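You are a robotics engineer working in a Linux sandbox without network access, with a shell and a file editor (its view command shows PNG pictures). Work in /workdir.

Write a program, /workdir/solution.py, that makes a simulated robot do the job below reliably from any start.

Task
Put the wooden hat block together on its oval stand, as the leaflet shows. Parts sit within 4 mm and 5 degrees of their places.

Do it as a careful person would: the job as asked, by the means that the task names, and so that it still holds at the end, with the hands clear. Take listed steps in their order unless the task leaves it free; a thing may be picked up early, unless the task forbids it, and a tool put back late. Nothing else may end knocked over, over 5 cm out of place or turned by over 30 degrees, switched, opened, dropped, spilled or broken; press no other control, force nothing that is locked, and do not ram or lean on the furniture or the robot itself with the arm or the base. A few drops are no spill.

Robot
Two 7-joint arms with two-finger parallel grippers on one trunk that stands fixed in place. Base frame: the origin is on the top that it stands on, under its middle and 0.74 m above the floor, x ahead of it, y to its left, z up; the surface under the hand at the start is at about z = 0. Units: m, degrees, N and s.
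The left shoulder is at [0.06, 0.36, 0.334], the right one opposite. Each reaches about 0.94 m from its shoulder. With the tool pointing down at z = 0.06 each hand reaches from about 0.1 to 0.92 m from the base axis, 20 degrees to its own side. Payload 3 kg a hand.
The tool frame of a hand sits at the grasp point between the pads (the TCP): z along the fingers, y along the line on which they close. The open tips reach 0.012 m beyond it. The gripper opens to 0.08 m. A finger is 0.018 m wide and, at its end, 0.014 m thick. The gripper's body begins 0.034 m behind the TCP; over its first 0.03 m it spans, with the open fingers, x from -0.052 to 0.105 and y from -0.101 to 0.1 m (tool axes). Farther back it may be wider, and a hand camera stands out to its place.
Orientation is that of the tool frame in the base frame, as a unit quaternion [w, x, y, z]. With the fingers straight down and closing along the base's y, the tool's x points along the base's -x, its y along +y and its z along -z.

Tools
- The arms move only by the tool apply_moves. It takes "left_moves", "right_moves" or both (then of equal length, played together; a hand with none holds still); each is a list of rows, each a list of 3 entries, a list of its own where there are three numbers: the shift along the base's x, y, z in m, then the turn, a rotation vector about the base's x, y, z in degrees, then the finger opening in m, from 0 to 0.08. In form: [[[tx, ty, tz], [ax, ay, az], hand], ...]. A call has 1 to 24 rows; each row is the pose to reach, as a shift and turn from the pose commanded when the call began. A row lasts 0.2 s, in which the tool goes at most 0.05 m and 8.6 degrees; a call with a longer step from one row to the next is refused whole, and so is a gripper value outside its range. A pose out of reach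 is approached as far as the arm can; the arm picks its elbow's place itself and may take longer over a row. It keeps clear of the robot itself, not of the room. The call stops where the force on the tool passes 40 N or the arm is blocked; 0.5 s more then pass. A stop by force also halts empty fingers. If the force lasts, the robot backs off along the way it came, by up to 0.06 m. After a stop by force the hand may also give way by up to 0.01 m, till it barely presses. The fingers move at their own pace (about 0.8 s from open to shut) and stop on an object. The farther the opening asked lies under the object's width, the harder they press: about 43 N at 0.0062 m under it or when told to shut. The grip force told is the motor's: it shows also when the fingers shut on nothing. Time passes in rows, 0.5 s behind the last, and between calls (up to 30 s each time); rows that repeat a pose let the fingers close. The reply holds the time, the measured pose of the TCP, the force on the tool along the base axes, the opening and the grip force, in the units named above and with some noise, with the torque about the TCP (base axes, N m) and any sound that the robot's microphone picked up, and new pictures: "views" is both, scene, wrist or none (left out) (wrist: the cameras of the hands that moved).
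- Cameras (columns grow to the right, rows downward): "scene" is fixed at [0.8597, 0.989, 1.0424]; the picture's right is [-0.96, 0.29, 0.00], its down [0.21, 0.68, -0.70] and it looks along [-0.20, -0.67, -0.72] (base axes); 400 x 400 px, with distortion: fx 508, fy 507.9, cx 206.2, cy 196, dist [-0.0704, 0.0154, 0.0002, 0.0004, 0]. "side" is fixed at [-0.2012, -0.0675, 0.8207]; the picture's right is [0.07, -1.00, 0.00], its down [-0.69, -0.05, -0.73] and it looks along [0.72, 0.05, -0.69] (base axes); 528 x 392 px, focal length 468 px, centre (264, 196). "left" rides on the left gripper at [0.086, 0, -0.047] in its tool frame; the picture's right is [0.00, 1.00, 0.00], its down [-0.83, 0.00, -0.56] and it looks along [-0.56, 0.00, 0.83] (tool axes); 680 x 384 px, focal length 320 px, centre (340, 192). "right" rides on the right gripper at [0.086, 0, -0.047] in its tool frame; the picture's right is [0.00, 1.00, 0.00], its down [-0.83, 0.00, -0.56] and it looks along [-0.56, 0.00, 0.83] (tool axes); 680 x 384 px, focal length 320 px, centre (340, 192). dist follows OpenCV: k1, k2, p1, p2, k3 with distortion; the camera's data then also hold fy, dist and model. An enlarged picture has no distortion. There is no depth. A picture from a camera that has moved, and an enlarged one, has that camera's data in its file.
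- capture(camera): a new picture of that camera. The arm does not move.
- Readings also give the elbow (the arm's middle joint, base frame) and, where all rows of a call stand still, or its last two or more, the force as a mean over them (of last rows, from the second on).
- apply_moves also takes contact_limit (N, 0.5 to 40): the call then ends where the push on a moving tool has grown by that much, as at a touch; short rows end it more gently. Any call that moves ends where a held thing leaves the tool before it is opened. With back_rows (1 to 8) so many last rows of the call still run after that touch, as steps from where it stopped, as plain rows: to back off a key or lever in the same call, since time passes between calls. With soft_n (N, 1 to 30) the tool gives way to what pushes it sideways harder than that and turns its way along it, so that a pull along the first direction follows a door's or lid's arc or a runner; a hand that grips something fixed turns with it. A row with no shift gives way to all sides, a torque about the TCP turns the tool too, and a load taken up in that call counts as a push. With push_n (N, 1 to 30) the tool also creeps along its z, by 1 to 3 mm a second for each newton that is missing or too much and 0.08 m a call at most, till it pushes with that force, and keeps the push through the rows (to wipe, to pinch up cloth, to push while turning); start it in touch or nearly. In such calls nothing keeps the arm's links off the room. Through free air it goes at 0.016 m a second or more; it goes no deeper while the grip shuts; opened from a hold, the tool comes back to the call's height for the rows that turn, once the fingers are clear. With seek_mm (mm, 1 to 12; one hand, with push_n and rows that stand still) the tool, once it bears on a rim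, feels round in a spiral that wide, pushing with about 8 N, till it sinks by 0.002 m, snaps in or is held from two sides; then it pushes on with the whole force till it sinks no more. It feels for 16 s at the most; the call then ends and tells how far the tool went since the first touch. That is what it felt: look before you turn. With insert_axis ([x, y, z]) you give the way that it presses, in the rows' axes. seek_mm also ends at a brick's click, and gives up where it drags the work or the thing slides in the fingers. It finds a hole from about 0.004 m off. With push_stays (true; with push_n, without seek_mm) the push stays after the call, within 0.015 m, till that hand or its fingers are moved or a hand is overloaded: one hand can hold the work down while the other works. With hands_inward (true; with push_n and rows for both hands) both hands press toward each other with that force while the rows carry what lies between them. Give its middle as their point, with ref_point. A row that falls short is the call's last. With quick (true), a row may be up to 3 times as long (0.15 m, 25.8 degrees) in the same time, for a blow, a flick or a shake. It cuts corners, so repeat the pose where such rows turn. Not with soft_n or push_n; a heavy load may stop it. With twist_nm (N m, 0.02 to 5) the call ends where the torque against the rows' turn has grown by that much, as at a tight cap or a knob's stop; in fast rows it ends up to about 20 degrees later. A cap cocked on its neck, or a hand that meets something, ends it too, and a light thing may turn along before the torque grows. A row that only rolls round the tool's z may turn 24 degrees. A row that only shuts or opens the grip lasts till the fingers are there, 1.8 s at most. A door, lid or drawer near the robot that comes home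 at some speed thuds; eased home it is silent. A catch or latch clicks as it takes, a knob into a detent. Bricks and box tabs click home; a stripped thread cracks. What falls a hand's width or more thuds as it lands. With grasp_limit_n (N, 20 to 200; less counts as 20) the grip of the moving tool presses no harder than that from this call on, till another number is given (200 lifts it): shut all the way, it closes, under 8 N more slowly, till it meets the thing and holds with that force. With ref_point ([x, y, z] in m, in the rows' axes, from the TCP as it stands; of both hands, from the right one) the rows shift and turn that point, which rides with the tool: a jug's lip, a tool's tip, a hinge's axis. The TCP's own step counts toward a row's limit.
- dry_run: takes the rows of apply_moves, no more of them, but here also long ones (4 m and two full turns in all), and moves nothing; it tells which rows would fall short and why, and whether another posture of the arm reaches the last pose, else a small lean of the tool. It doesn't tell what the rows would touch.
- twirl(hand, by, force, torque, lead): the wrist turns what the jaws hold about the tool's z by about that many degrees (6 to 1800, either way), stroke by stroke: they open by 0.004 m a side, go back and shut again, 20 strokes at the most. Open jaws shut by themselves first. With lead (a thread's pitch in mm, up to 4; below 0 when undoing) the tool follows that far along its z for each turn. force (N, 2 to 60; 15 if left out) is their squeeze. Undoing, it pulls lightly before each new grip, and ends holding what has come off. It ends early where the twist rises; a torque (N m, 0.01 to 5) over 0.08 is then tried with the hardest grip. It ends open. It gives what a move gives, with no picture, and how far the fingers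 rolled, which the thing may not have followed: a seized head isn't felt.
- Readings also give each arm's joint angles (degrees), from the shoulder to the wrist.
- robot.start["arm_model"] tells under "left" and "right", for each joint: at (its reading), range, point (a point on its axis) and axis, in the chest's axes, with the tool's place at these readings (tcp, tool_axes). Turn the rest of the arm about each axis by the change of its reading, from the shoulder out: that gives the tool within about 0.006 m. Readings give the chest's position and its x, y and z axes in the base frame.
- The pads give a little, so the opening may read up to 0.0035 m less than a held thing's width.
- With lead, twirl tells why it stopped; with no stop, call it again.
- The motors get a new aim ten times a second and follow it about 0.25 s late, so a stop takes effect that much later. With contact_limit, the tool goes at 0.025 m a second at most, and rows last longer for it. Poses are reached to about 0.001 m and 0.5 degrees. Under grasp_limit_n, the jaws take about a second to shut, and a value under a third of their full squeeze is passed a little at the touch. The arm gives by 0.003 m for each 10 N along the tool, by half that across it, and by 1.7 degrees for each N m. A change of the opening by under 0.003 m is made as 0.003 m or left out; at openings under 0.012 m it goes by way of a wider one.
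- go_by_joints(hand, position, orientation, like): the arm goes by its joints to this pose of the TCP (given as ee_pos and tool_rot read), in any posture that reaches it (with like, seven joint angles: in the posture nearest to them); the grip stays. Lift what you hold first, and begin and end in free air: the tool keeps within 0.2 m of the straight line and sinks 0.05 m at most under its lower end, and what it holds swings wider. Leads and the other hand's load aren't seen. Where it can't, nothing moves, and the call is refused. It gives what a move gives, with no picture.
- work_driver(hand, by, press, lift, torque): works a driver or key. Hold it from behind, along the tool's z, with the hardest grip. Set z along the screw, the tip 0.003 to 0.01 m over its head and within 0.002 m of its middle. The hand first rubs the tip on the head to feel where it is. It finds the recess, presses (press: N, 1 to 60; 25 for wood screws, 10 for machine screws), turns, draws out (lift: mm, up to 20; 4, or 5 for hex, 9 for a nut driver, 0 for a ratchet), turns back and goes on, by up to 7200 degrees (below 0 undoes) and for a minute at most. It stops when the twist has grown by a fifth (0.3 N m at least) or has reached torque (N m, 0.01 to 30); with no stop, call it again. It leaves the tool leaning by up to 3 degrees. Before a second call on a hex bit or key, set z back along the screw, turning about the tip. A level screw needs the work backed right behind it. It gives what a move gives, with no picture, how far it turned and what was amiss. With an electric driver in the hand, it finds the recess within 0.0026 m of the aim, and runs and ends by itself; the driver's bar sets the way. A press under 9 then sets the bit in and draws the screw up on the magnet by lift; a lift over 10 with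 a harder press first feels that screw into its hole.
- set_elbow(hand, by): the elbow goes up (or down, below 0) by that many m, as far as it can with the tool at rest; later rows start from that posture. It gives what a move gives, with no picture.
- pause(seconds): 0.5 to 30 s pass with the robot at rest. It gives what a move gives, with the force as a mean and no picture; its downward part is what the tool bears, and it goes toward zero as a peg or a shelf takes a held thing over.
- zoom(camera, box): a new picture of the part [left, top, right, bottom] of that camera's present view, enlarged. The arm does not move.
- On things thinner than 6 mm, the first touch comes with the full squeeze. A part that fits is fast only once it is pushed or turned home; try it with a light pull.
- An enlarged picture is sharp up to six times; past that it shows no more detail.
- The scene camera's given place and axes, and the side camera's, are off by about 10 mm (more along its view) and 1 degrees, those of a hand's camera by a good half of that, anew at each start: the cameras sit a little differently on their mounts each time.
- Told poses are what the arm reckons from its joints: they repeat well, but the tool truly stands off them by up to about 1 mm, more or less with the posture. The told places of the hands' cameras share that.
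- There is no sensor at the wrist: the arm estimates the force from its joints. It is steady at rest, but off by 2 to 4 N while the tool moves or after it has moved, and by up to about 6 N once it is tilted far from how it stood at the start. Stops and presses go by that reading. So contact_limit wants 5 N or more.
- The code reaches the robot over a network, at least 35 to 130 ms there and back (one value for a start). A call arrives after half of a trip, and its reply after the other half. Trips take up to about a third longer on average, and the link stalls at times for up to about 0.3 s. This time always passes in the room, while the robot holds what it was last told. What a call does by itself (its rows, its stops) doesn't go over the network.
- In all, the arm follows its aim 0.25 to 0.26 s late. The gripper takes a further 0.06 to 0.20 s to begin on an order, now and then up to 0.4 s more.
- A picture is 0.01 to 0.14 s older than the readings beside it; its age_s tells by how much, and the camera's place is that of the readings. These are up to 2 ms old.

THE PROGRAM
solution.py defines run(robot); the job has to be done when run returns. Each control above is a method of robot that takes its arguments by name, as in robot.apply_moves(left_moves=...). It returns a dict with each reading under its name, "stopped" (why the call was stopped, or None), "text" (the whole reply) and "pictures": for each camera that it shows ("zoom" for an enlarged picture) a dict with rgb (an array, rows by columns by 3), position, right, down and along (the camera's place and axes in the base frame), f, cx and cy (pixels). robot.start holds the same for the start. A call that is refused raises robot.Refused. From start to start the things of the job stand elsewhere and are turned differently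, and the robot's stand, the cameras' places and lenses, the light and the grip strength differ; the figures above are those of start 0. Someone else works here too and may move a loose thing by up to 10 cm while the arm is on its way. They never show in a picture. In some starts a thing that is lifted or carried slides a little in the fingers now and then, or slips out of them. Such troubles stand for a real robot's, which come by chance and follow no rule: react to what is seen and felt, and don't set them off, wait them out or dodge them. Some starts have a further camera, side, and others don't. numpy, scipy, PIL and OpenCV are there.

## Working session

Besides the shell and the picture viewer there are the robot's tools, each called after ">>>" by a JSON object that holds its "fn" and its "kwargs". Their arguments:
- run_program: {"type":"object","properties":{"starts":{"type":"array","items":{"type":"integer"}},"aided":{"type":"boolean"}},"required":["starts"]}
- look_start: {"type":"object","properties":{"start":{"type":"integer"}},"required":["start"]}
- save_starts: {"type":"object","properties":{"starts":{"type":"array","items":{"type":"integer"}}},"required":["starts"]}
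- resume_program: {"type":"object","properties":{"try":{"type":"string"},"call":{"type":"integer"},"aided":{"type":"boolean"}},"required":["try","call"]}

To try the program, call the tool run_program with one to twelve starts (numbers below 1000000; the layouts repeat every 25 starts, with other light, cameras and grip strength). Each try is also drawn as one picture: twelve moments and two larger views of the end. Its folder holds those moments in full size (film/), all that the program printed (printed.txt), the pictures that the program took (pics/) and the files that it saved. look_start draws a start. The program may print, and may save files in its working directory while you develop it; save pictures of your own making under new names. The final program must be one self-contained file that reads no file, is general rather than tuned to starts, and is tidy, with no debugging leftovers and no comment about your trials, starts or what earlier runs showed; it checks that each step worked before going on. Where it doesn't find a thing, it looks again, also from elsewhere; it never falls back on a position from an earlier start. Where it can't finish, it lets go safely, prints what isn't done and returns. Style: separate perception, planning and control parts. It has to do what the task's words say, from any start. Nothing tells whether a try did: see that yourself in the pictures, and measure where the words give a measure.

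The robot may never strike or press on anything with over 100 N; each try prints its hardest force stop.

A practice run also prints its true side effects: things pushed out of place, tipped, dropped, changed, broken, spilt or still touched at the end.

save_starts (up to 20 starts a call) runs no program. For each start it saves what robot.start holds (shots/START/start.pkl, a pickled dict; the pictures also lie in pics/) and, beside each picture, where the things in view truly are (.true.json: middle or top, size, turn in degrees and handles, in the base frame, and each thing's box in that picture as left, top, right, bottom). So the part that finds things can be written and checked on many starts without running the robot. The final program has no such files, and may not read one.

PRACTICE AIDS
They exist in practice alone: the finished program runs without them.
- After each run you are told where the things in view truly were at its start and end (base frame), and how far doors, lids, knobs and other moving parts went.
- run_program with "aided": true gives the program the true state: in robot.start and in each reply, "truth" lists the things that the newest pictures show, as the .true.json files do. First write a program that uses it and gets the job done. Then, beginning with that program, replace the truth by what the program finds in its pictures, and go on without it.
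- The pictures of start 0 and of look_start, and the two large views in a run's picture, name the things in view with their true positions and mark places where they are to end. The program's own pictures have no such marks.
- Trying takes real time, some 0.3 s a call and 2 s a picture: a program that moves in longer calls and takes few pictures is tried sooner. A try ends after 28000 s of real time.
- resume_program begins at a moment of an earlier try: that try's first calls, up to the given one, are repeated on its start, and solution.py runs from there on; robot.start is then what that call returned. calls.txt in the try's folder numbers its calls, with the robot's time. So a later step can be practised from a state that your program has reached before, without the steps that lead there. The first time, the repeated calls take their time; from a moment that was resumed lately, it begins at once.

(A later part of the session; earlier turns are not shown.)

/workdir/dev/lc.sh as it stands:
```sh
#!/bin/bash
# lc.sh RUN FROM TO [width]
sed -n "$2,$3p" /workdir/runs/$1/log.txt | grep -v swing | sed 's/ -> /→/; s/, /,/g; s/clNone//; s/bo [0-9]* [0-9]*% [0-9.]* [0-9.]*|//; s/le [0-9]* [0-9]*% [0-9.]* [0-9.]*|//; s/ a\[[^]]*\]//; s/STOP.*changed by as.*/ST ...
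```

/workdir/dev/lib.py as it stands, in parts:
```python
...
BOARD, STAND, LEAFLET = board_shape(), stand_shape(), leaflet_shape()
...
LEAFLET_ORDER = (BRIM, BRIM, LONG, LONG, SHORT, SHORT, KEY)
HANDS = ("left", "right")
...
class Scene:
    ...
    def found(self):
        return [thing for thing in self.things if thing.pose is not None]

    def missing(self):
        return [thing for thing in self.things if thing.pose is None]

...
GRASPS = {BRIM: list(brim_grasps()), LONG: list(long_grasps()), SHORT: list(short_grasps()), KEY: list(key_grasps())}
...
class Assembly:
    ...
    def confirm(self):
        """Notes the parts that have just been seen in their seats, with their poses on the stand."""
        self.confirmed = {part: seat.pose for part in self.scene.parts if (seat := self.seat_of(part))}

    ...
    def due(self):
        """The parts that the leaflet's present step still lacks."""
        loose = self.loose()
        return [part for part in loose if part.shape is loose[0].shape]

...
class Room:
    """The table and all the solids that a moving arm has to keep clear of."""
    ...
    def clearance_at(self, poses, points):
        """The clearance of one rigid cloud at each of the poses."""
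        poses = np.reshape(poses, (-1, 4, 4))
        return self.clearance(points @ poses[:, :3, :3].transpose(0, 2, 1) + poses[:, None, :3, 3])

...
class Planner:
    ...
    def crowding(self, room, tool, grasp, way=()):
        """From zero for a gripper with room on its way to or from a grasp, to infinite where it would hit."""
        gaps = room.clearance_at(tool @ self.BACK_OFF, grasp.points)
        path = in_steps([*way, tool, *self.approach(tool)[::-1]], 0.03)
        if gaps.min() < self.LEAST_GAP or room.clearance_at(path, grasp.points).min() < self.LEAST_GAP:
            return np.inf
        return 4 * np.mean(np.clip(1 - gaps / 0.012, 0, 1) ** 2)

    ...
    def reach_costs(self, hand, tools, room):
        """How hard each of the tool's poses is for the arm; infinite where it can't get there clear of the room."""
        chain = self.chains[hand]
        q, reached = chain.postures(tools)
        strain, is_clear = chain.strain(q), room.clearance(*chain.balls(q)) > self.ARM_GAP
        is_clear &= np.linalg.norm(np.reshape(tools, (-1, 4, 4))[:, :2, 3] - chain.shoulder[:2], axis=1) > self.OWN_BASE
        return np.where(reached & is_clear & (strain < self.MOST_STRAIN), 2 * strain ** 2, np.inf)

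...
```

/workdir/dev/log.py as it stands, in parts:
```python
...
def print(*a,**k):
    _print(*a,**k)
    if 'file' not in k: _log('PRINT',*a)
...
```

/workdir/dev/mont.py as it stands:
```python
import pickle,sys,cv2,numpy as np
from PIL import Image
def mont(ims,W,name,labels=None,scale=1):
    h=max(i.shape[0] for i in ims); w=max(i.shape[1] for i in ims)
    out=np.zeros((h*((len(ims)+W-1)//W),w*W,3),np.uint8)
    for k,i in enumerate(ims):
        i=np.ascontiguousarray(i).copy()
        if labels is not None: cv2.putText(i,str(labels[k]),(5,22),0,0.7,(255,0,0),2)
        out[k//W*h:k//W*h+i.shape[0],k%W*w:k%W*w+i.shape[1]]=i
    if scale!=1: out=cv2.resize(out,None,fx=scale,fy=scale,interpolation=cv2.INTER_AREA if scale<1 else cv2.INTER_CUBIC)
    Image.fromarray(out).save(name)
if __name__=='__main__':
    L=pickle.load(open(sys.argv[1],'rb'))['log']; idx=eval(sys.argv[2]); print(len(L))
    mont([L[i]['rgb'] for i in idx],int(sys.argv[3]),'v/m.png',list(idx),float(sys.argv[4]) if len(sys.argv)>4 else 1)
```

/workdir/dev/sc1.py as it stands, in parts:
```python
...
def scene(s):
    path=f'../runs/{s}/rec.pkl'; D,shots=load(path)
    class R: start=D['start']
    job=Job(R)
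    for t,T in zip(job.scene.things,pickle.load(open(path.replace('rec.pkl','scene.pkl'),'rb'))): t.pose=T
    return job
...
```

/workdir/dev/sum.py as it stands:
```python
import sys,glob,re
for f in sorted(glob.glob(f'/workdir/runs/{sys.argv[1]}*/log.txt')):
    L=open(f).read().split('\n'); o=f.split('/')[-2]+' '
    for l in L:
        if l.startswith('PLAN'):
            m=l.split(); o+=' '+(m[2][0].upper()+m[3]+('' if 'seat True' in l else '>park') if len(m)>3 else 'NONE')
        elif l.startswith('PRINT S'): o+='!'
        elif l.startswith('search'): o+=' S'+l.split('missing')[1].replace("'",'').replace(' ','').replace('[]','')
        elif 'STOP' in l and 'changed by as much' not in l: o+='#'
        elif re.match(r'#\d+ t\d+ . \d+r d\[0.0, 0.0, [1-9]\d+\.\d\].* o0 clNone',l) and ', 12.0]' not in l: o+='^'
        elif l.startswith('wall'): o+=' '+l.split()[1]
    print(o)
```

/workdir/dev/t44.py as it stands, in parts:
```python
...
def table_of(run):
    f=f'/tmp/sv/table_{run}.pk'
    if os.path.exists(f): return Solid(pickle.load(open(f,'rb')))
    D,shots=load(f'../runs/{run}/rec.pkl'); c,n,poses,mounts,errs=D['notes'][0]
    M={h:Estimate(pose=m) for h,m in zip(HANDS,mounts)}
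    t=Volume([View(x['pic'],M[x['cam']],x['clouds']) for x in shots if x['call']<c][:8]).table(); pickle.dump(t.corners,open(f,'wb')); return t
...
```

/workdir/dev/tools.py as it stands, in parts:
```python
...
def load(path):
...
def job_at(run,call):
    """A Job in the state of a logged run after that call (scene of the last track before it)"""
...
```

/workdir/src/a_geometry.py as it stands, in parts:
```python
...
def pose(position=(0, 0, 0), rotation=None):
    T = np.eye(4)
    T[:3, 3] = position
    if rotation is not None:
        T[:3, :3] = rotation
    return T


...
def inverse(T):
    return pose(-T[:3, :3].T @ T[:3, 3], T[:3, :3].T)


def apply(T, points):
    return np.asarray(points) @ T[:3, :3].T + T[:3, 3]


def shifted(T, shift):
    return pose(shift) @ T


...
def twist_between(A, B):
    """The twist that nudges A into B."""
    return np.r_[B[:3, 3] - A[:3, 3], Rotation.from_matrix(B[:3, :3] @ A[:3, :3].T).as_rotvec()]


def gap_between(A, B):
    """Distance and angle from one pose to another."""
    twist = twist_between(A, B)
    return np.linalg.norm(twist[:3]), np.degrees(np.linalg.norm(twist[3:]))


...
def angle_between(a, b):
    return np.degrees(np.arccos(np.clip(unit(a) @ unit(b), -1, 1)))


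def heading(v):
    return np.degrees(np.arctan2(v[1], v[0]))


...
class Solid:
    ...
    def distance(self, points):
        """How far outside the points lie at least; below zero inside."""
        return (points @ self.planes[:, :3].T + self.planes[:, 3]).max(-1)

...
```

>>> {"fn": "run_program", "kwargs": {"starts": [66,67,84,85,87,93]}}

```text
start 66: the program ran to its end; ended at 523 s after 279 calls; force stops 0; side effects: none; picture: runs/051_start66/film.png
truly, at the start (base frame, m): oval block stand middle [0.533, 0.076, 0.03], turned 91.0 degrees; brim half middle [0.536, -0.133, 0.026], turned -89.0 degrees; brim half middle [0.538, -0.259, 0.026], turned -89.0 degrees; long crown piece middle [0.351, 0.337, 0.061], turned -177.0 degrees; long crown piece middle [0.515, 0.351, 0.063], turned 89.0 degrees; short crown piece middle [0.587, 0.313, 0.063], turned 172.0 degrees; short crown piece middle [0.672, 0.367, 0.063], turned -119.0 degrees; key piece middle [0.561, 0.588, 0.025], turned 178.0 degrees; hat board middle [0.533, 0.076, 0.006], turned 91.0 degrees
truly, at the end (base frame, m): oval block stand middle [0.534, 0.076, 0.03], turned 90.0 degrees; brim half middle [0.535, 0.01, 0.042], turned -90.0 degrees; brim half middle [0.534, 0.143, 0.042], turned 90.0 degrees; long crown piece middle [0.484, 0.076, 0.079], turned 90.0 degrees; long crown piece middle [0.585, 0.075, 0.079], turned -91.0 degrees; short crown piece middle [0.534, 0.141, 0.079], turned 90.0 degrees; short crown piece middle [0.335, -0.095, 0.03], turned -25.0 degrees; key piece middle [0.561, 0.588, 0.025], turned 178.0 degrees; yellow scrap tray middle [0.48, -0.655, 0.013], turned 90.0 degrees
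Setback: the short crown piece slipped out of the fingers
Setback: the short crown piece slid in the fingers
Setback: the short crown piece slipped out of the fingers
Not done: there is no way to take hold of the short crown piece. Not in place: short crown piece, key piece

start 67: the program ran to its end; ended at 512 s after 293 calls; force stops 0; side effects: none; picture: runs/051_start67/film.png
truly, at the start (base frame, m): oval block stand middle [0.536, -0.034, 0.03], turned -5.0 degrees; brim half middle [0.496, -0.241, 0.026], turned -94.0 degrees; brim half middle [0.487, -0.366, 0.026], turned -94.0 degrees; long crown piece middle [0.327, 0.119, 0.052], turned -108.0 degrees; long crown piece middle [0.514, 0.243, 0.063], turned 84.0 degrees; short crown piece middle [0.648, 0.156, 0.063], turned -118.0 degrees; short crown piece middle [0.619, 0.236, 0.063], turned 83.0 degrees; key piece middle [0.638, 0.35, 0.073], turned 69.0 degrees; hat board middle [0.51, -0.032, 0.006], turned 86.0 degrees
truly, at the end (base frame, m): oval block stand middle [0.536, -0.034, 0.03], turned -5.0 degrees; brim half middle [0.603, -0.04, 0.042], turned -5.0 degrees; brim half middle [0.47, -0.028, 0.042], turned 175.0 degrees; long crown piece middle [0.533, -0.084, 0.079], turned 175.0 degrees; long crown piece middle [0.541, 0.017, 0.079], turned -5.0 degrees; short crown piece middle [0.473, -0.028, 0.079], turned 175.0 degrees; short crown piece middle [0.6, -0.04, 0.079], turned -5.0 degrees; key piece middle [0.537, -0.034, 0.089], turned -5.0 degrees
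Setback: the brim half slipped out of the fingers
Setback: the key piece slipped out of the fingers
Setback: the key piece slipped out of the fingers
The hat block is put together.

start 84: the program ran to its end; ended at 439 s after 272 calls; force stops 0; side effects: none; picture: runs/051_start84/film.png
truly, at the start (base frame, m): oval block stand middle [0.515, 0.08, 0.03], turned 87.0 degrees; brim half middle [0.506, -0.128, 0.026], turned -93.0 degrees; brim half middle [0.454, -0.339, 0.025], turned 134.0 degrees; long crown piece middle [0.401, 0.352, 0.063], turned -123.0 degrees; long crown piece middle [0.512, 0.355, 0.063], turned 85.0 degrees; short crown piece middle [0.662, 0.273, 0.063], turned 66.0 degrees; short crown piece middle [0.617, 0.351, 0.063], turned 84.0 degrees; key piece middle [0.574, 0.573, 0.025], turned 166.0 degrees; hat board middle [0.515, 0.08, 0.006], turned 87.0 degrees; leaflet middle [0.183, 0.045, 0.133], turned 83.0 degrees
truly, at the end (base frame, m): oval block stand middle [0.515, 0.08, 0.03], turned 87.0 degrees; brim half middle [0.513, 0.013, 0.042], turned -93.0 degrees; brim half middle [0.519, 0.146, 0.042], turned 87.0 degrees; long crown piece middle [0.566, 0.078, 0.079], turned -92.0 degrees; long crown piece middle [0.465, 0.081, 0.079], turned 88.0 degrees; short crown piece middle [0.517, 0.143, 0.079], turned 88.0 degrees; short crown piece middle [0.513, 0.015, 0.079], turned -93.0 degrees; key piece middle [0.515, 0.079, 0.089], turned 88.0 degrees; yellow scrap tray middle [0.48, -0.655, 0.013], turned 90.0 degrees
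Setback: the brim half slipped out of the fingers
The hat block is put together.

start 85: the program ran to its end; ended at 411 s after 252 calls; force stops 0; side effects: none; picture: runs/051_start85/film.png
truly, at the start (base frame, m): oval block stand middle [0.513, -0.028, 0.03], turned 86.0 degrees; brim half middle [0.5, -0.236, 0.026], turned -94.0 degrees; brim half middle [0.414, -0.419, 0.026], turned 98.0 degrees; long crown piece middle [0.433, 0.29, 0.063], turned -85.0 degrees; long crown piece middle [0.516, 0.247, 0.063], turned 84.0 degrees; short crown piece middle [0.61, 0.156, 0.063], turned 90.0 degrees; short crown piece middle [0.621, 0.24, 0.063], turned 83.0 degrees; key piece middle [0.603, 0.357, 0.073], turned -76.0 degrees; hat board middle [0.513, -0.028, 0.006], turned 86.0 degrees
truly, at the end (base frame, m): oval block stand middle [0.514, -0.028, 0.03], turned 86.0 degrees; brim half middle [0.51, -0.095, 0.042], turned -94.0 degrees; brim half middle [0.519, 0.038, 0.042], turned 86.0 degrees; long crown piece middle [0.565, -0.031, 0.079], turned -93.0 degrees; long crown piece middle [0.464, -0.025, 0.079], turned 87.0 degrees; short crown piece middle [0.51, -0.092, 0.079], turned -93.0 degrees; short crown piece middle [0.519, 0.036, 0.079], turned 85.0 degrees; key piece middle [0.514, -0.029, 0.089], turned -94.0 degrees
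Setback: the key piece slipped out of the fingers
The hat block is put together.

start 87: the program ran to its end; ended at 424 s after 249 calls; force stops 0; side effects: none; picture: runs/051_start87/film.png
truly, at the start (base frame, m): oval block stand middle [0.524, 0.081, 0.03], turned 89.0 degrees; brim half middle [0.521, -0.128, 0.026], turned -91.0 degrees; brim half middle [0.564, -0.331, 0.026], turned -78.0 degrees; long crown piece middle [0.357, 0.396, 0.061], turned -133.0 degrees; long crown piece middle [0.485, 0.392, 0.063], turned -90.0 degrees; short crown piece middle [0.65, 0.281, 0.063], turned 168.0 degrees; short crown piece middle [0.618, 0.355, 0.063], turned 86.0 degrees; key piece middle [0.649, 0.484, 0.073], turned 140.0 degrees; hat board middle [0.524, 0.081, 0.006], turned 89.0 degrees; leaflet middle [0.21, 0.027, 0.133], turned 83.0 degrees
truly, at the end (base frame, m): oval block stand middle [0.524, 0.081, 0.03], turned 89.0 degrees; brim half middle [0.524, 0.014, 0.042], turned -91.0 degrees; brim half middle [0.525, 0.148, 0.042], turned 89.0 degrees; long crown piece middle [0.474, 0.082, 0.079], turned 89.0 degrees; long crown piece middle [0.575, 0.08, 0.079], turned -91.0 degrees; short crown piece middle [0.526, 0.144, 0.079], turned 89.0 degrees; short crown piece middle [0.523, 0.017, 0.079], turned -91.0 degrees; key piece middle [0.525, 0.08, 0.089], turned 90.0 degrees; yellow scrap tray middle [0.48, -0.655, 0.013], turned 90.0 degrees
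Setback: the brim half is no longer where it was
The hat block is put together.

start 93: the program ran to its end; ended at 382 s after 232 calls; force stops 0; side effects: none; picture: runs/051_start93/film.png
truly, at the start (base frame, m): oval block stand middle [0.514, 0.078, 0.03], turned 89.0 degrees; brim half middle [0.511, -0.13, 0.026], turned -91.0 degrees; brim half middle [0.456, -0.298, 0.026], turned -90.0 degrees; long crown piece middle [0.382, 0.319, 0.063], turned 76.0 degrees; long crown piece middle [0.502, 0.353, 0.063], turned 87.0 degrees; short crown piece middle [0.601, 0.267, 0.063], turned 93.0 degrees; short crown piece middle [0.607, 0.352, 0.063], turned 86.0 degrees; key piece middle [0.604, 0.48, 0.073], turned -37.0 degrees; hat board middle [0.514, 0.078, 0.006], turned 89.0 degrees
truly, at the end (base frame, m): oval block stand middle [0.514, 0.078, 0.03], turned 89.0 degrees; brim half middle [0.513, 0.011, 0.042], turned -91.0 degrees; brim half middle [0.515, 0.145, 0.042], turned 89.0 degrees; long crown piece middle [0.463, 0.079, 0.079], turned 89.0 degrees; long crown piece middle [0.565, 0.077, 0.079], turned -91.0 degrees; short crown piece middle [0.513, 0.014, 0.079], turned -91.0 degrees; short crown piece middle [0.515, 0.142, 0.079], turned 88.0 degrees; key piece middle [0.513, 0.078, 0.089], turned -91.0 degrees; yellow scrap tray middle [0.48, -0.655, 0.013], turned 90.0 degrees
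The hat block is put together.
```

```bash
cd /workdir/dev; python sum.py 051; n=$(wc -l < ../runs/051_start66/log.txt); grep -n "PLAN\|PRINT\|STROKE" ../runs/051_start66/log.txt | cut -c1-150 | tail -12; ./lc.sh 051_start66 $((n-75)) $n 150
```

```text
051_start66  S Lbr Rbr# Rlo# Llo Lsh#! S Lsh!^#! S Lsh NONE S NONE S NONE 701s
051_start67  S Lbr#! S Rbr# Lbr Rlo# Llo Rsh# Lsh Lke#! S Lke#! S Lke 744s
051_start84  S Lbr Lbr#! S Lbr Rlo# Llo Lsh Lsh Lke>park Lke 674s
051_start85  S Lbr Rbr Llo Rlo# Lsh Lsh Lke#! S Lke^ 649s
051_start87  S Lbr! S Rbr# Rbr# Llo Llo Lsh Lsh Lke 640s
051_start93  S Lbr Rbr# Rlo Llo Lsh Lsh Lke 601s
141:PRINT Setback: the short crown piece slipped out of the fingers
152:PLAN 1.2s left sh at [0.674, 0.369, 0.012] grasp [0.0, 0.0, 0.075] lean 0 seat True [0.536, 0.013, 0.027] q [-1.0, 19.0, 0.0, 112.0, 0.0, 49.0, -3
165:PRINT Setback: the short crown piece slid in the fingers
171:PRINT Setback: the short crown piece slipped out of the fingers
187:PLAN 1.3s left sh at [0.525, 0.264, 0.012] grasp [0.0, 0.0, 0.075] lean 0 seat True [0.536, 0.141, 0.027] q [12.0, -2.0, 0.0, 141.0, -0.0, 41.0, -
213:PLAN 0.3s None
214:STROKE 4s [0.336, -0.102, -0.002] -63 CD left 7 [0.38, -0.014, 0.031] z[-0.3, -0.1, -1.0] => [0.339, -0.121, 0.031] 29
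237:PLAN 0.4s None
238:STROKE 4s [0.316, -0.128, -0.001] -66 CD left 7 [0.312, -0.195, 0.036] z[-0.3, -0.1, -1.0] => [0.346, -0.075, 0.03] 25
260:PLAN 0.4s None
261:STROKE 3s [0.311, -0.097, -0.001] -87 CD None
262:PRINT Not done: there is no way to take hold of the short crown piece. Not in place: short crown piece, key piece
  track 1v st 87 85% 0.3 0.0|br 222 73% 0.3 0.0|lo 129 69% 0.4 0.0|lo 36 95% 0.1 0.0|sh 23 66% 0.2 0.5|sh 120 96% 0.3 0.2|
#200 l 3r d[0.7,-0.8,-63.0] o68 cl12.0→[524.8,264.5,146.9] F[-1.0,-0.5,0.8] w67.5  
  track 1v st 116 79% 0.1 0.1|br 240 67% 0.1 0.0|lo 104 72% 0.1 0.1|lo 19 86% 0.1 0.0|sh 180 93% 0.2 0.0|
#202 l 3r d[0.1,-0.3,-60.1] o68 cl12.0→[525.8,263.1,87.1] F[-0.6,0.5,0.4] w67.5  
#203 l 3r d[0.0,0.0,0.0] o0 →[525.8,263.0,87.1] F[-0.8,0.2,0.7] w53.2  
#204 l 2r d[0.0,0.0,12.0] o0 →[525.5,263.1,98.8] F[-0.2,0.7,-2.9] w53.2  
  track 1v st 142 74% 0.0 0.0|br 229 64% 0.2 0.0|lo 55 78% 0.1 0.1|*sh 99 98% 1.6 0.7|
#206 l 5r d[-15.0,-15.0,50.8] o0 →[510.2,248.6,149.7] F[-0.2,0.8,-2.1] w53.2  
  track 1v st 85 83% 0.1 0.0|br 260 74% 0.1 0.1|lo 120 72% 0.2 0.0|lo 24 96% 0.1 0.0|*sh 98 98% 0.4 0.3|
#208 l 7r d[-29.7,-45.5,74.9] o0 →[480.6,202.6,225.6] F[-0.2,0.3,-4.0] w53.2  
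  track 1v st 44 96% 0.3 0.0|br 119 81% 0.2 0.0|br 21 77% 0.3 0.1|lo 186 76% 0.2 0.2|sh 79 69% 1.7 1.4|*sh 96 95% 1.3 0.4|
#210 l 6r d[59.9,-74.5,-1.1] o0 →[541.1,128.2,223.5] F[-1.4,0.9,-1.0] w53.2  
  track 2v st 132 83% 0.5 0.0|br 177 89% 0.1 0.1|br 299 79% 0.4 0.3|lo 197 79% 0.4 0.1|lo 199 97% 0.2 0.1|sh 107 73% 1.0 0.7|*sh 155 96% 0.3 0.5|
#214 l 2r d[-3.6,3.5,-11.6] o0 cl12.0→[537.6,132.4,212.5] F[0.0,0.1,0.4] w53.2  
  track 2v st 128 84% 0.2 0.1|br 176 88% 0.1 0.1|br 291 80% 0.2 0.1|lo 168 87% 0.1 0.1|lo 205 97% 0.1 0.0|sh 103 83% 0.7 0.5|*sh 150 95% 0.6 0.2|
#217 l 1r d[-0.4,-0.0,-0.7] o0 cl12.0→[536.7,131.7,211.3] F[-0.9,0.5,0.0] w53.2  
#218 l 4r d[0.6,0.7,-108.0] o0 cl9.0→[537.3,131.8,103.3] F[-0.1,0.2,-0.6] w53.2  
#219 l 1r d[0.0,9.6,-0.5] o0 cl9.0→[537.0,141.6,103.0] F[-1.1,-4.0,0.9] w53.2  
#220 l 1r d[0.3,-0.2,-5.2] o0 cl9.0→[537.4,141.4,103.0] F[-1.1,-0.8,0.8] w53.2 STOP
#221 l 3r d[0.0,0.0,0.0] o63 →[537.4,141.4,103.0] F[-0.6,-0.4,0.1] w63.1  
#222 l 8r d[0.5,-0.2,107.0] o63 →[537.1,141.5,209.6] F[-0.8,0.0,-0.5] w63.1  
  track 2v st 129 82% 0.2 0.1|br 146 92% 0.5 0.1|br 284 79% 0.2 0.1|lo 182 93% 0.3 0.1|lo 145 97% 0.2 0.4|sh 100 79% 0.1 0.3|sh 66 93% 1.3 0.6|ke 29 9
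SEATED br 0.6 -0.1 0.1|br 0.2 0.6 0.0|lo 0.4 -0.3 -0.2|lo 1.0 1.2 -1.0|sh 2.1 -1.3 -0.6|
PLAN None
STROKE [0.336,-0.102,-0.002] -63 CD left 7 [0.38,-0.014,0.031] z[-0.3,-0.1,-1.0] => [0.339,-0.121,0.031] 29
  track 1v st 151 70% 0.3 0.1|br 61 87% 0.4 0.3|br 242 67% 0.6 0.1|lo 18 76% 0.1 0.0|sh 95 86% 0.6 0.5|
#228 l 3r d[0.0,0.0,0.0] o0 →[396.8,-6.0,209.5] F[0.8,0.4,0.7] w0.0  
#229 l 7r d[-16.7,-8.5,-178.5] o0 cl12.0→[380.1,-15.0,31.9] F[-0.7,0.6,1.0] w0.0  
#230 l 14r d[-30.9,-47.4,-0.9] o0 cl15.0→[349.1,-61.9,31.1] F[1.0,0.8,-0.7] w0.0  
#231 l 1r d[6.5,10.1,-0.1] o0 →[355.0,-51.8,30.9] F[-0.5,0.0,0.1] w0.0  
#232 l 13r d[16.7,8.7,179.1] o0 →[372.2,-43.7,209.9] F[-0.1,-0.6,-1.2] w0.0  
#233 l 3r d[0.0,0.0,0.0] o80 →[372.2,-43.6,209.8] F[-0.1,-0.6,-1.4] w80.1  
  track 8v st 609 77% 0.2 0.0|br 550 78% 0.5 0.2|br 753 77% 0.4 0.2|lo 298 92% 0.5 0.2|lo 371 88% 0.4 0.3|sh 87 92% 0.4 0.3|ke 216 88% 0.3 0.4|
search 8v missing []
PLAN None
STROKE [0.316,-0.128,-0.001] -66 CD left 7 [0.312,-0.195,0.036] z[-0.3,-0.1,-1.0] => [0.346,-0.075,0.03] 25
  track 1v sh 70 98% 0.4 0.3|
#255 l 3r d[0.0,0.0,0.0] o0 →[329.5,-187.3,209.6] F[-0.9,0.7,0.0] w0.0  
#256 l 7r d[-17.0,-7.2,-173.9] o0 cl12.0→[312.2,-194.2,35.9] F[0.2,0.8,1.0] w0.0  
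#257 l 15r d[5.8,56.4,-0.2] o0 cl15.0→[318.5,-136.9,35.9] F[-1.2,-0.9,0.3] w0.0  
#258 l 1r d[-1.2,-11.9,-0.0] o0 →[316.9,-149.5,35.4] F[0.2,1.4,0.6] w0.0  
#259 l 12r d[16.9,7.5,174.6] o0 →[334.3,-142.1,210.6] F[0.1,0.3,-1.8] w0.0  
#260 l 3r d[0.0,0.0,0.0] o80 →[334.3,-142.1,210.3] F[0.1,0.4,-1.8] w80.1  
  track 8v st 606 76% 0.2 0.0|br 563 80% 0.2 0.0|br 759 75% 0.1 0.1|lo 298 92% 0.1 0.0|lo 376 87% 0.1 0.0|sh 93 90% 0.1 0.1|ke 213 89% 0.2 0.2|
search 8v missing []
PLAN None
STROKE [0.311,-0.097,-0.001] -87 CD None
PRINT Not done: there is no way to take hold of the short crown piece. Not in place: short crown piece,key piece
wall calls 279
```

View /workdir/runs/051_start66/film.png

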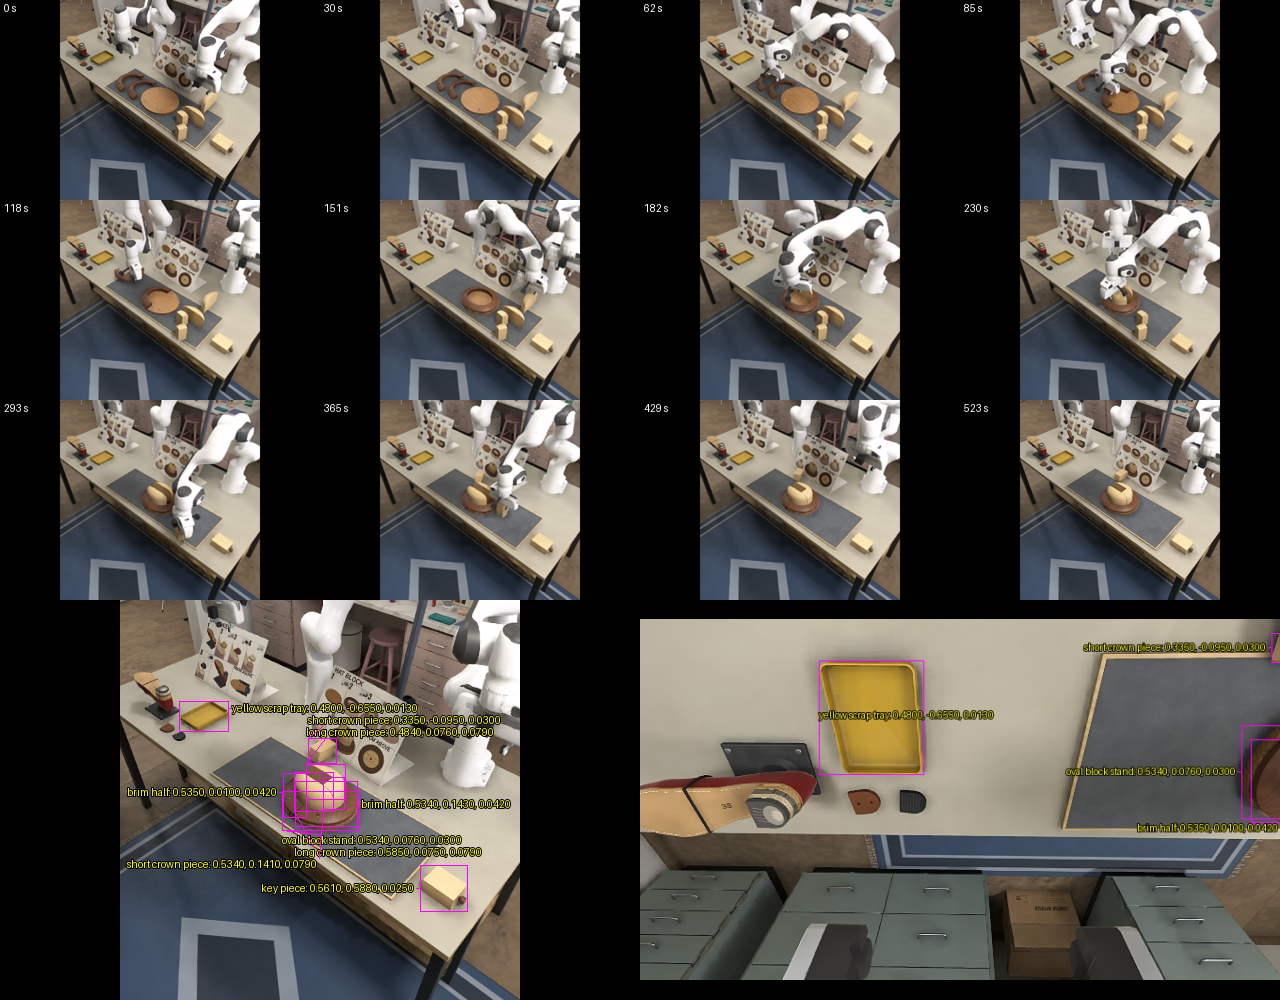

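```bash
cd /workdir; sed -n 80,300p src/d_righting.py
```

```text
        ahead = turn(Z, spot[0])[:3, 0]
        path = np.array([pose(-self.RUN_UP * ahead), *motion, motion[-1] @ pose(beyond * ahead)])
        return Push(np.array(motion), path @ (self.touches[spot] if touches is None else touches)[:, None], len(path))


class Lying(Resting):
    """The long piece on its flat or its curved side, with its frame's x toward its foot."""

    FOOT = 0.048
    FEEL = 0.011
    TIPPINGS = np.linspace(0, 84, 13)
    CROWN = (0, 0)
    SPOTS = [CROWN, (0, -0.035), (0, 0.035), (90, 0), (-90, 0), *((180, y) for y in (0, -0.02, 0.02, -0.055, 0.055))]

    def __init__(self, up, height, gyration):
        """Takes the way that its curved side faces, the height to push at, and how widely its weight is spread."""
        super().__init__(LONG, pose((self.FOOT, 0, LONG.high[1]), np.c_[-up * Y, up * Z, -X]), height, self.SPOTS)
        self.gyration = gyration

    @cached_property
    def slides(self):
        """A push beside the centre of mass turns the piece about a point on the other side of it."""
        pushes = []
        for (bearing, side), length in itertools.product(self.spots, (0.025, 0.06)):
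            left = turn(Z, bearing)[:3, 1]
            pivot = -self.gyration ** 2 / (side or 1e-5) * left
            lever = self.touches[bearing, side][:, :2, 3].mean(0) - pivot[:2]
            angle = np.degrees(length / np.linalg.norm(lever)) * np.sign(pivot @ left)
            pushes.append(self.push((bearing, side), [spun(np.eye(4), pivot, a) for a in np.linspace(0, angle, 4)]))
        return pushes

    @cached_property
    def tipping(self):
        return np.array([spun(np.eye(4), self.FOOT * X + BOARD_TOP * Z, angle, Y) for angle in self.TIPPINGS])

    def _arc(self, first):
        """The fingertip lifts the crown round, while the tool leans ahead as little as will keep the pads clear."""
        tip = apply(first, self._fingertip(first, X))
        for lean in range(0, 61, 10):
            turns = self.TIPPINGS * (lean / self.TIPPINGS[-1] - 1)
            touching = (self._touching(spun(first, tip, angle, Y), X) for angle in turns[::-1])
            touching = list(itertools.takewhile(lambda T: T is not None, touching))
            if len(touching) == len(turns):
                return self.tipping @ touching[::-1]
        return None

    @cached_property
    def arcs(self):
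        return np.array([path for path in map(self._arc, self.touches[self.CROWN]) if path is not None])

    def tip_up(self, motion):
        """A push on the crown that brings the foot flush with the edge, and then tips the piece up."""
        push, flush = self.push(self.CROWN, motion, self.arcs[:, 0], self.FEEL), motion[-1]
        return Push(np.vstack([motion, flush @ self.tipping]), np.hstack([push.tools, flush @ self.arcs]), push.level)


class Pusher:
    """Tells which pushes a part has room for, and how an arm can make them."""

    COARSE_FIST = thinned(Resting.FIST, 0.012)

    def __init__(self, planner, part, resting):
        self.planner, self.scene, self.part, self.resting = planner, planner.scene, part, resting
        self.rooms = {hand: planner.router.room(hand, (part,), other_at_home=True) for hand in HANDS}
        self.obstacles = Room([thing for thing in self.scene.found() if thing not in (part, self.scene.board)],
                              [MAST] + [Solid(planner.router.body.clouds(hand)[0]) for hand in HANDS])

    def _on_board(self, points):
        """How far inside the board's outline the points are."""
        return (BOARD.high[:2] - np.abs(apply(inverse(self.scene.board.pose), points)[..., :2])).min(-1)

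    def _has_way(self, start, push):
        """Whether the part stays on the table, meets nothing, and doesn't have to climb onto the board."""
        poses = start @ push.motion
        gaps = self.obstacles.clearance_at(shifted(poses, 0.008 * Z), self.resting.skin)
        overlaps = np.array([self._on_board(apply(T, self.resting.base)).max() for T in poses])
        if self._on_board(start[:3, 3]) < 0 and overlaps.max() > max(overlaps[0], 0) + 0.006 and not push.tips_up:
            return False
        overhangs = self.scene.table.distance(poses[:, :3, 3])
        return gaps.min() > min(0.005, gaps[0] - 0.001) and overhangs[-1] < max(-0.08, overhangs[0] - 0.01)

    def _stroke(self, start, push):
        """The easiest way for an arm to make the push, or None."""
        if not len(push.tools) or not self._has_way(start, push):
            return None
        paths, options = start @ push.tools, []
        for hand, room in self.rooms.items():
            gaps = room.clearance_at(paths[:, [0, -1]], self.COARSE_FIST).reshape(-1, 2).min(1)
            clear = paths[gaps > 0.003]
            costs = self.planner.reach_costs(hand, clear[:, [0, -1]], room).reshape(-1, 2).sum(1) if len(clear) else []
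            options += [(cost + path[0, 2, 2], hand, path) for cost, path in zip(costs, clear) if cost < np.inf]
        for _, hand, path in sorted(options, key=lambda option: option[0])[:10]:
            way = [*self.planner.approach(path[0]), *path, *self.planner.approach(path[-1])[::-1]]
            chain, room = self.planner.chains[hand], self.rooms[hand]
            (q,), _ = chain.postures(way[0])
            if (room.clearance_at(in_steps(way), Resting.FIST).min() > 0.003
                    and self.planner.strain_along(chain, q, way, room) < Planner.MOST_STRAIN):
                return Stroke(hand, q, *np.split(path, [push.level]), start @ push.motion[-1] @ self.resting.rest)
        return None


class Nudger(Pusher):
    """Pushes a part that the jaws can't get at straight ahead, to where it can best be taken."""

    SPOTS = [(bearing, 0) for bearing in range(0, 360, 30)]
    MOST_NUDGES = 6

    def __init__(self, planner, part):
        middle, floor = apply(part.pose, part.shape.core[0]), apply(part.pose, part.shape.corners)[:, 2].min()
        self.start = pose([*middle[:2], floor]) @ turn(Z, heading(min(part.pose[:3, :3].T, key=lambda a: abs(a[2]))))
        super().__init__(planner, part, Resting(part.shape, inverse(self.start) @ part.pose, 0.022, self.SPOTS))

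    @staticmethod
    def can_push(part):
        return part.shape is not BRIM and part.pose is not None

    def next_stroke(self):
        self.planner.grudges["nudges", self.part] += 1
        if self.planner.grudges["nudges", self.part] > self.MOST_NUDGES:
            return None
        pushes = [self.resting.push(spot, [pose(d * turn(Z, spot[0])[:3, 0]) for d in np.linspace(0, length, 5)])
                  for spot in self.SPOTS for length in (0.04, 0.09)]
        strokes = [stroke for push in pushes if (stroke := self._stroke(self.start, push))]
        return min(strokes, key=self._awkwardness, default=None)

    def _awkwardness(self, stroke):
        """The cost of the third best way to take the part afterward; without three, how cramped its place is."""
        room = Room([thing for thing in self.scene.found() if thing is not self.part])
        costs = sorted(cost for cost, _, _ in self.planner.picks(self.part.shape, stroke.result, room))
        gap = self.obstacles.clearance(stroke.result[None, None, :3, 3], 0.15)[0]
        place = stroke.result[:2, 3]
        reach = min(np.linalg.norm(place - chain.shoulder[:2]) for chain in self.planner.chains.values())
        return costs[2] if len(costs) > 2 else 20 - len(costs) - gap + 3 * max(abs(reach - 0.5) - 0.1, 0)


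class Righter(Pusher):
    """Searches for the fewest pushes that stand a lying long piece on the board."""

    FLAT_DOWN, CURVE_DOWN = Lying(1, 0.016, 0.05), Lying(-1, 0.03, 0.028)
    MOST_TRIALS = 900

    def __init__(self, planner, part):
        super().__init__(planner, part, self.FLAT_DOWN if part.pose[2, 1] > 0 else self.CURVE_DOWN)
        self.start = self._settled(pose(apply(part.pose, Lying.FOOT * Z)) @ turn(Z, heading(-part.pose[:3, 2])))
        halves = np.tile(BOARD.high[:2], 2)
        self.edges = [(self.scene.board.pose @ turn(Z, 90 * i) @ pose(-halves[i] * X), halves[i - 1]) for i in range(4)]

    @staticmethod
    def is_lying(part):
        return part.shape is LONG and part.pose is not None and abs(part.pose[2, 1]) > 0.8

    def _settled(self, T):
        return shifted(T, (BOARD_TOP * (self._on_board(T[:3, 3]) > 0) - T[2, 3]) * Z)

    def _dockings(self, start):
        """With its foot near an edge, the push that brings it flush; a short one can tip the piece up too."""
        for edge, half in self.edges:
            local = inverse(edge) @ start
            yaw = heading(local[:3, 0])
            corner = apply(local, (Lying.FOOT, -np.sign(yaw) * self.resting.base[:, 1].max(), 0))
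            gap = -corner[0] / np.cos(np.radians(yaw))
            touching = local @ pose(gap * X)
            flush = spun(touching, corner + gap * local[:3, 0], -yaw)
            if abs(yaw) < 25 and -0.004 < gap < 0.06 and abs(flush[1, 3]) < half - 0.04:
                motion = inverse(local) @ [local, touching, flush]
                yield self.resting.push(Lying.CROWN, motion)
                if abs(yaw) < 8 and gap < 0.015:
                    yield self.resting.tip_up(motion)

    def _berths(self, edge, half):
        """The poses against one of the board's edges from which the piece can be tipped up."""
        poses = [edge @ pose((-Lying.FOOT, y, 0)) for y in np.arange(0.05 - half, half - 0.04, 0.03)]
        tip_up = self.resting.tip_up([np.eye(4)])
        return [T for T in poses if gap_between(T, self.start)[0] < 0.45 and self._stroke(T, tip_up)]

    @staticmethod
    def _to_go(T, berths):
        return min(distance + angle / 900 for distance, angle in (gap_between(T, berth) for berth in berths))

    @staticmethod
    def _cell(T):
        return (*np.round(T[:3, 3] / 0.012), round(heading(T[:3, 0]) / 8))

    def next_stroke(self):
        """The first push toward the nearest edge to tip the piece up at; edges that it had no way to come last."""
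        grudges = self.planner.grudges
        edges = {i: berths for i, edge in enumerate(self.edges) if (berths := self._berths(*edge))}
        for i in sorted(edges, key=lambda i: (grudges["edge", i], self._to_go(self.start, edges[i]))):
            if stroke := self._first_stroke(edges[i]):
                return stroke
            grudges["edge", i] += 1
        return None

    def _first_stroke(self, berths):
        """The first push of the best series; one that was made twice from the same place isn't tried again."""
        order, seen, frontier, grudges = itertools.count(), set(), [], self.planner.grudges

        def branch(start, pushes_so_far, first):
            for push in [*self._dockings(start), *self.resting.slides]:
                guess = -np.inf if push.tips_up else pushes_so_far + 35 * self._to_go(start @ push.motion[-1], berths)
                heapq.heappush(frontier, (guess, next(order), start, push, pushes_so_far + 1, first))

        branch(self.start, 0, None)
        for _ in range(self.MOST_TRIALS):
            if not frontier:
                break
            _, _, start, push, count, first = heapq.heappop(frontier)
            end = start @ push.motion[-1]
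            cell, step = (self._cell(end), push.level), (self._cell(start), self._cell(end))
            if cell not in seen and grudges[step] < 2 and (stroke := self._stroke(start, push)):
                first = first or (stroke, step)
                if push.tips_up:
                    grudges[first[1]] += 1
                    return first[0]
                seen.add(cell)
                branch(self._settled(end), count, first)
        return None
```

```bash
cd /workdir/dev; export OMP_NUM_THREADS=1 OPENBLAS_NUM_THREADS=1; ./lc.sh 051_start66 132 187 150
cat > t47.py <<'E'
from t44 import *
run=sys.argv[1]
for call in map(int,sys.argv[2:]):
    job=job_at(run,call); job.scene.table=table_of(run); P=job.planner
    D=pickle.load(open(f'../runs/{run}/rec.pkl','rb'))
    if job.scene.missing():
        c,n,poses,_,_=[x for x in D['notes'] if x[0]>call][0] if [x for x in D['notes'] if x[0]>call] else D['notes'][-1]
        for t,T in zip(job.scene.things,poses):
            if t.pose is None: t.pose=T
    job.assembly.confirm()
    for part in job.assembly.due():
        if part.pose is None: print('missing'); continue
        T=part.pose; print(call,part.shape.name,T[:3,3],'axes',T[:3,:3].T.round(2).tolist(),'leaflet',job.scene.leaflet.pose[:3,3],heading(job.scene.leaflet.pose[:3,0]))
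        room=Room([t for t in job.scene.found() if t is not part])
        for g in GRASPS[part.shape]:
            G=T@g.pose
            if G[2,2]<-0.5:
                gaps={t.shape.name[:2]:round(Room([t]).clearance_at(G@P.BACK_OFF,g.points).min()*1e3) for t in job.scene.found() if t is not part}
                print('  z',G[:3,2].round(2),'x',G[:3,0].round(1),'crowd',round(P.crowding(room,G,g),2),{k:v for k,v in gaps.items() if v<6},[round(float(P.reach_costs(h,[G],room)[0]),2) for h in HANDS])
E
python t47.py 051_start66 224 252
```

```text
#142 l 3r d[0.0,-0.1,-62.9] o68 cl12.0→[588.0,314.5,147.1] F[0.6,0.1,2.5] w67.5  
  track 1v st 59 75% 0.2 0.0|br 95 55% 0.4 0.1|sh 108 85% 0.2 0.1|sh 178 96% 0.1 0.1|
#144 l 4r d[0.1,-0.1,-60.1] o68 cl12.0→[588.2,314.3,86.6] F[0.4,-0.1,1.1] w67.5  
#145 l 3r d[0.0,0.0,0.0] o0 →[587.5,314.3,86.6] F[0.3,0.7,0.2] w53.5  
#146 l 2r d[0.0,0.0,12.0] o0 →[587.8,314.0,98.5] F[-0.2,0.0,-2.6] w53.2  
  track 1v sh 96 95% 0.1 0.2|*sh 101 100% 1.9 0.4|
#148 l 15r d[-45.0,-30.0,5.8] o0 →[542.5,284.0,104.6] F[0.6,0.1,-0.7] w53.2  
  track 1v st 122 76% 0.4 0.0|br 149 81% 0.3 0.0|lo 19 39% 0.6 0.0|*sh 99 100% 1.3 0.4|
#150 l 8r d[-29.7,-30.0,44.7] o0 →[513.3,254.0,149.4] F[0.0,-0.1,0.0] w13.4 STOP stopped in row 8 (left hand): the held thing left the tool; the comma
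PRINT Setback: the short crown piece slipped out of the fingers
#151 l 4r d[-0.4,-0.4,80.0] o0 →[512.4,253.9,229.3] F[-0.1,0.0,-1.0] w0.0  
WITHDRAWN
  track 4v st 289 71% 0.3 0.1|br 438 66% 0.4 0.0|br 224 68% 0.2 0.2|lo 186 84% 1.0 0.1|lo 228 88% 0.2 0.1|sh 152 84% 0.7 0.1|ke 229 89% 2.4 0.4|
search 4v missing []
PLAN left sh at [0.674,0.369,0.012] grasp [0.0,0.0,0.075] lean 0 seat True [0.536,0.013,0.027] q [-1.0,19.0,0.0,112.0,0.0,49.0,-30.0]
  track 1v st 94 66% 0.6 0.0|br 101 56% 0.1 0.1|sh 120 93% 0.5 0.1|sh 46 96% 0.3 0.3|
#164 l 3r d[-0.2,-0.6,-63.0] o68 cl12.0→[673.3,369.7,146.9] F[-0.7,0.8,0.7] w68.2  
  track 1v st 66 69% 0.2 0.0|br 34 47% 0.1 0.0|sh 178 91% 0.2 0.0|sh 29 98% 0.5 0.1|
#166 l 4r d[0.1,-0.6,-59.9] o68 cl12.0→[673.0,368.1,87.4] F[-0.6,0.3,1.0] w68.2  
#167 l 3r d[0.0,0.0,0.0] o0 →[673.2,367.9,87.5] F[0.0,0.5,0.9] w53.2  
#168 l 2r d[0.0,0.0,12.0] o0 →[673.9,367.9,98.9] F[1.0,-0.1,-0.9] w53.2  
  track 1v *sh 99 97% 1.3 0.2|
#170 l 15r d[-195.0,-15.0,6.2] o0 →[479.1,353.2,105.3] F[0.7,0.2,-1.6] w53.2  
  track 1v st 43 59% 0.4 0.1|br 31 27% 0.2 0.0|*sh 97 100% 0.4 0.3|sh 105 77% 0.5 0.0|ke 72 78% 6.2 7.5|
#172 l 11r d[-45.2,-135.3,44.8] o0 →[433.4,217.7,150.2] F[-0.7,-0.3,-2.7] w48.0  
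  track 1v st 146 81% 0.6 0.0|br 166 75% 1.0 0.4|br 43 58% 0.1 0.3|*sh 87 67% 23.3 11.2|sh 16 98% 0.4 0.1|
PRINT Setback: the short crown piece slid in the fingers
#174 l 1r d[0.0,0.0,20.0] o0 →[433.7,217.2,170.2] F[-0.3,0.3,-2.2] w48.0  
WITHDRAWN
#175 l 15r d[-15.0,-225.0,-7.6] o0 →[418.3,-7.7,162.5] F[-0.5,1.5,-0.4] w48.0  
  track 1v st 121 85% 0.2 0.1|br 132 91% 0.5 0.4|br 63 66% 0.6 0.1|*sh 99 85% 5.0 2.6|
#177 l 6r d[30.4,-30.1,75.1] o0 →[448.7,-37.6,167.5] F[-0.9,1.0,0.0] w15.4 STOP stopped in row 3 (left hand): the held thing left the tool; the comman
PRINT Setback: the short crown piece slipped out of the fingers
#178 l 3r d[4.8,10.5,78.9] o0 →[453.4,-27.1,246.2] F[-0.4,-0.5,-0.9] w0.0  
WITHDRAWN
  track 8v st 563 77% 1.0 0.0|br 555 73% 0.6 0.0|br 727 76% 0.8 0.3|lo 358 86% 1.1 0.1|lo 440 87% 0.3 0.1|sh 329 94% 0.4 0.2|ke 220 89% 10.1 8.7|
search 8v missing []
PLAN left sh at [0.525,0.264,0.012] grasp [0.0,0.0,0.075] lean 0 seat True [0.536,0.141,0.027] q [12.0,-2.0,0.0,141.0,-0.0,41.0,-168.0]
224 short crown piece [ 0.401 -0.066  0.044] axes [[0.29, 0.04, -0.96], [0.45, -0.89, 0.1], [-0.84, -0.46, -0.27]] leaflet [ 0.202 -0.022  0.001] -7.29400807320105
  z [ 0.72  0.3  -0.63] x [0.5 0.4 0.8] crowd inf {'le': -67} [inf, inf]
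  z [ 0.72  0.3  -0.63] x [-0.5 -0.4 -0.8] crowd inf {'bo': -39, 'le': -67, 'st': -39, 'br': -39, 'lo': -39, 'sh': -39, 'ke': -39} [inf, inf]
  z [ 0.56  0.19 -0.81] x [0.7 0.4 0.6] crowd inf {'le': -41} [inf, inf]
  z [ 0.56  0.19 -0.81] x [-0.7 -0.4 -0.6] crowd inf {'bo': -7, 'le': -60, 'st': -7, 'br': -7, 'lo': -7, 'sh': -7, 'ke': -7} [inf, inf]
  z [ 0.39  0.09 -0.92] x [0.8 0.5 0.4] crowd inf {'le': -19} [inf, 0.0]
  z [ 0.39  0.09 -0.92] x [-0.8 -0.5 -0.4] crowd inf {'le': -40} [inf, inf]
252 short crown piece [ 0.385 -0.094  0.038] axes [[0.19, -0.02, -0.98], [0.41, -0.91, 0.1], [-0.89, -0.42, -0.17]] leaflet [ 0.203 -0.022  0.001] -7.058515600989897
  z [ 0.77  0.28 -0.57] x [0.5 0.3 0.8] crowd inf {'le': -66} [inf, inf]
  z [ 0.77  0.28 -0.57] x [-0.5 -0.3 -0.8] crowd inf {'bo': -44, 'le': -66, 'st': -44, 'br': -44, 'lo': -44, 'sh': -44, 'ke': -44} [inf, inf]
  z [ 0.67  0.23 -0.71] x [0.6 0.4 0.7] crowd inf {'le': -66} [inf, inf]
  z [ 0.67  0.23 -0.71] x [-0.6 -0.4 -0.7] crowd inf {'bo': -26, 'le': -66, 'st': -26, 'br': -26, 'lo': -26, 'sh': -26, 'ke': -26} [inf, inf]
  z [ 0.49  0.13 -0.86] x [0.8 0.4 0.5] crowd inf {'le': -39} [inf, inf]
  z [ 0.49  0.13 -0.86] x [-0.8 -0.4 -0.5] crowd inf {'le': -61} [inf, inf]
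  z [ 0.3   0.03 -0.95] x [0.9 0.4 0.3] crowd inf {'le': -24} [inf, 0.0]
  z [ 0.3   0.03 -0.95] x [-0.9 -0.4 -0.3] crowd inf {'le': -51} [inf, inf]
```

```bash
cd /workdir/dev; export OMP_NUM_THREADS=1 OPENBLAS_NUM_THREADS=1
cat > t48.py <<'E'
# how far held parts are seen from their planned grasps
from tools import *
import sys,re,collections
S=collections.defaultdict(list); shapes=(BOARD,LEAFLET,STAND)+LEAFLET_ORDER
for f in sorted(glob.glob('../runs/04[67]*/rec.pkl')+glob.glob('../runs/05*/rec.pkl')):
    D=pickle.load(open(f,'rb')); run=f.split('/')[-2]; st=dict(D['start']); states=[]
    for _,_,r in D['log']:
        st={**st,**{k:v for k,v in r.items() if k!='pictures'}}; states.append(st)
    cur=None; prev=None
    for c,n,poses,_,_ in D['notes']:
        s=states[c-1]; hs=[h for h in HANDS if s[h+'_width']>0.015 and s[h+'_finger_force']>15]
        if not hs: cur=None; prev=poses; continue
        h=hs[0]; w,x,y,z=s[h+'_tool_rot']; T=pose(s[h+'_ee_pos'],Rotation.from_quat([x,y,z,w]).as_matrix())
        if cur is None:
            i=min([i for i in range(3,10) if poses[i] is not None],key=lambda i:shapes[i].distance(apply(inverse(poses[i]),T[:3,3][None]))[0])
            G0=inverse(prev[i])@shifted(T,-0.012*Z); g=min(GRASPS[shapes[i]],key=lambda g:np.linalg.norm(twist_between(g.pose,G0)*[10,10,10,1,1,1]))
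            cur=[run,c,angle_between(g.pose[:3,2],-Z),0,0,0]; S[shapes[i].name[:2]].append(cur)
        G=inverse(poses[i])@T; d,a=gap_between(g.pose,G); cur[3]=max(cur[3],d); cur[4]=max(cur[4],a); cur[5]=max(cur[5],gap_between(inverse(g.pose),inverse(G))[0])
for k,v in S.items():
    A=np.array([x[3:] for x in v])*[1e3,1,1e3]; print(k,len(v),'median',np.median(A,0),'90%',np.percentile(A,90,axis=0))
    print('   ',[f'{x[0][-2:]}:{x[1]} l{x[2]:.0f} {x[3]*1e3:.0f}mm {x[4]:.0f}d' for x in v if x[3]>0.005 or x[4]>5])
E
python t48.py
```

```text
br 66 median [1.375 0.645 1.327] 90% [2.517 1.481 3.308]
    ['68:53 l15 9mm 3d', '67:48 l0 6mm 2d']
lo 61 median [1.394 0.747 1.583] 90% [4.308 1.501 3.949]
    ['47:105 l0 7mm 2d', '62:125 l0 11mm 9d', '63:79 l0 7mm 2d', '65:79 l0 7mm 2d', '65:103 l18 9mm 11d', '66:81 l9 5mm 1d']
sh 69 median [1.956 0.953 1.908] 90% [3.49  1.612 3.918]
    ['60:256 l0 12mm 9d', '62:201 l0 9mm 7d', '66:165 l0 21mm 24d', '68:175 l0 5mm 1d', '70:194 l0 8mm 7d', '66:169 l0 20mm 14d']
ke 34 median [1.302 0.704 1.247] 90% [3.068 1.735 3.214]
    ['49:204 l15 12mm 3d', '85:216 l0 8mm 6d']
```

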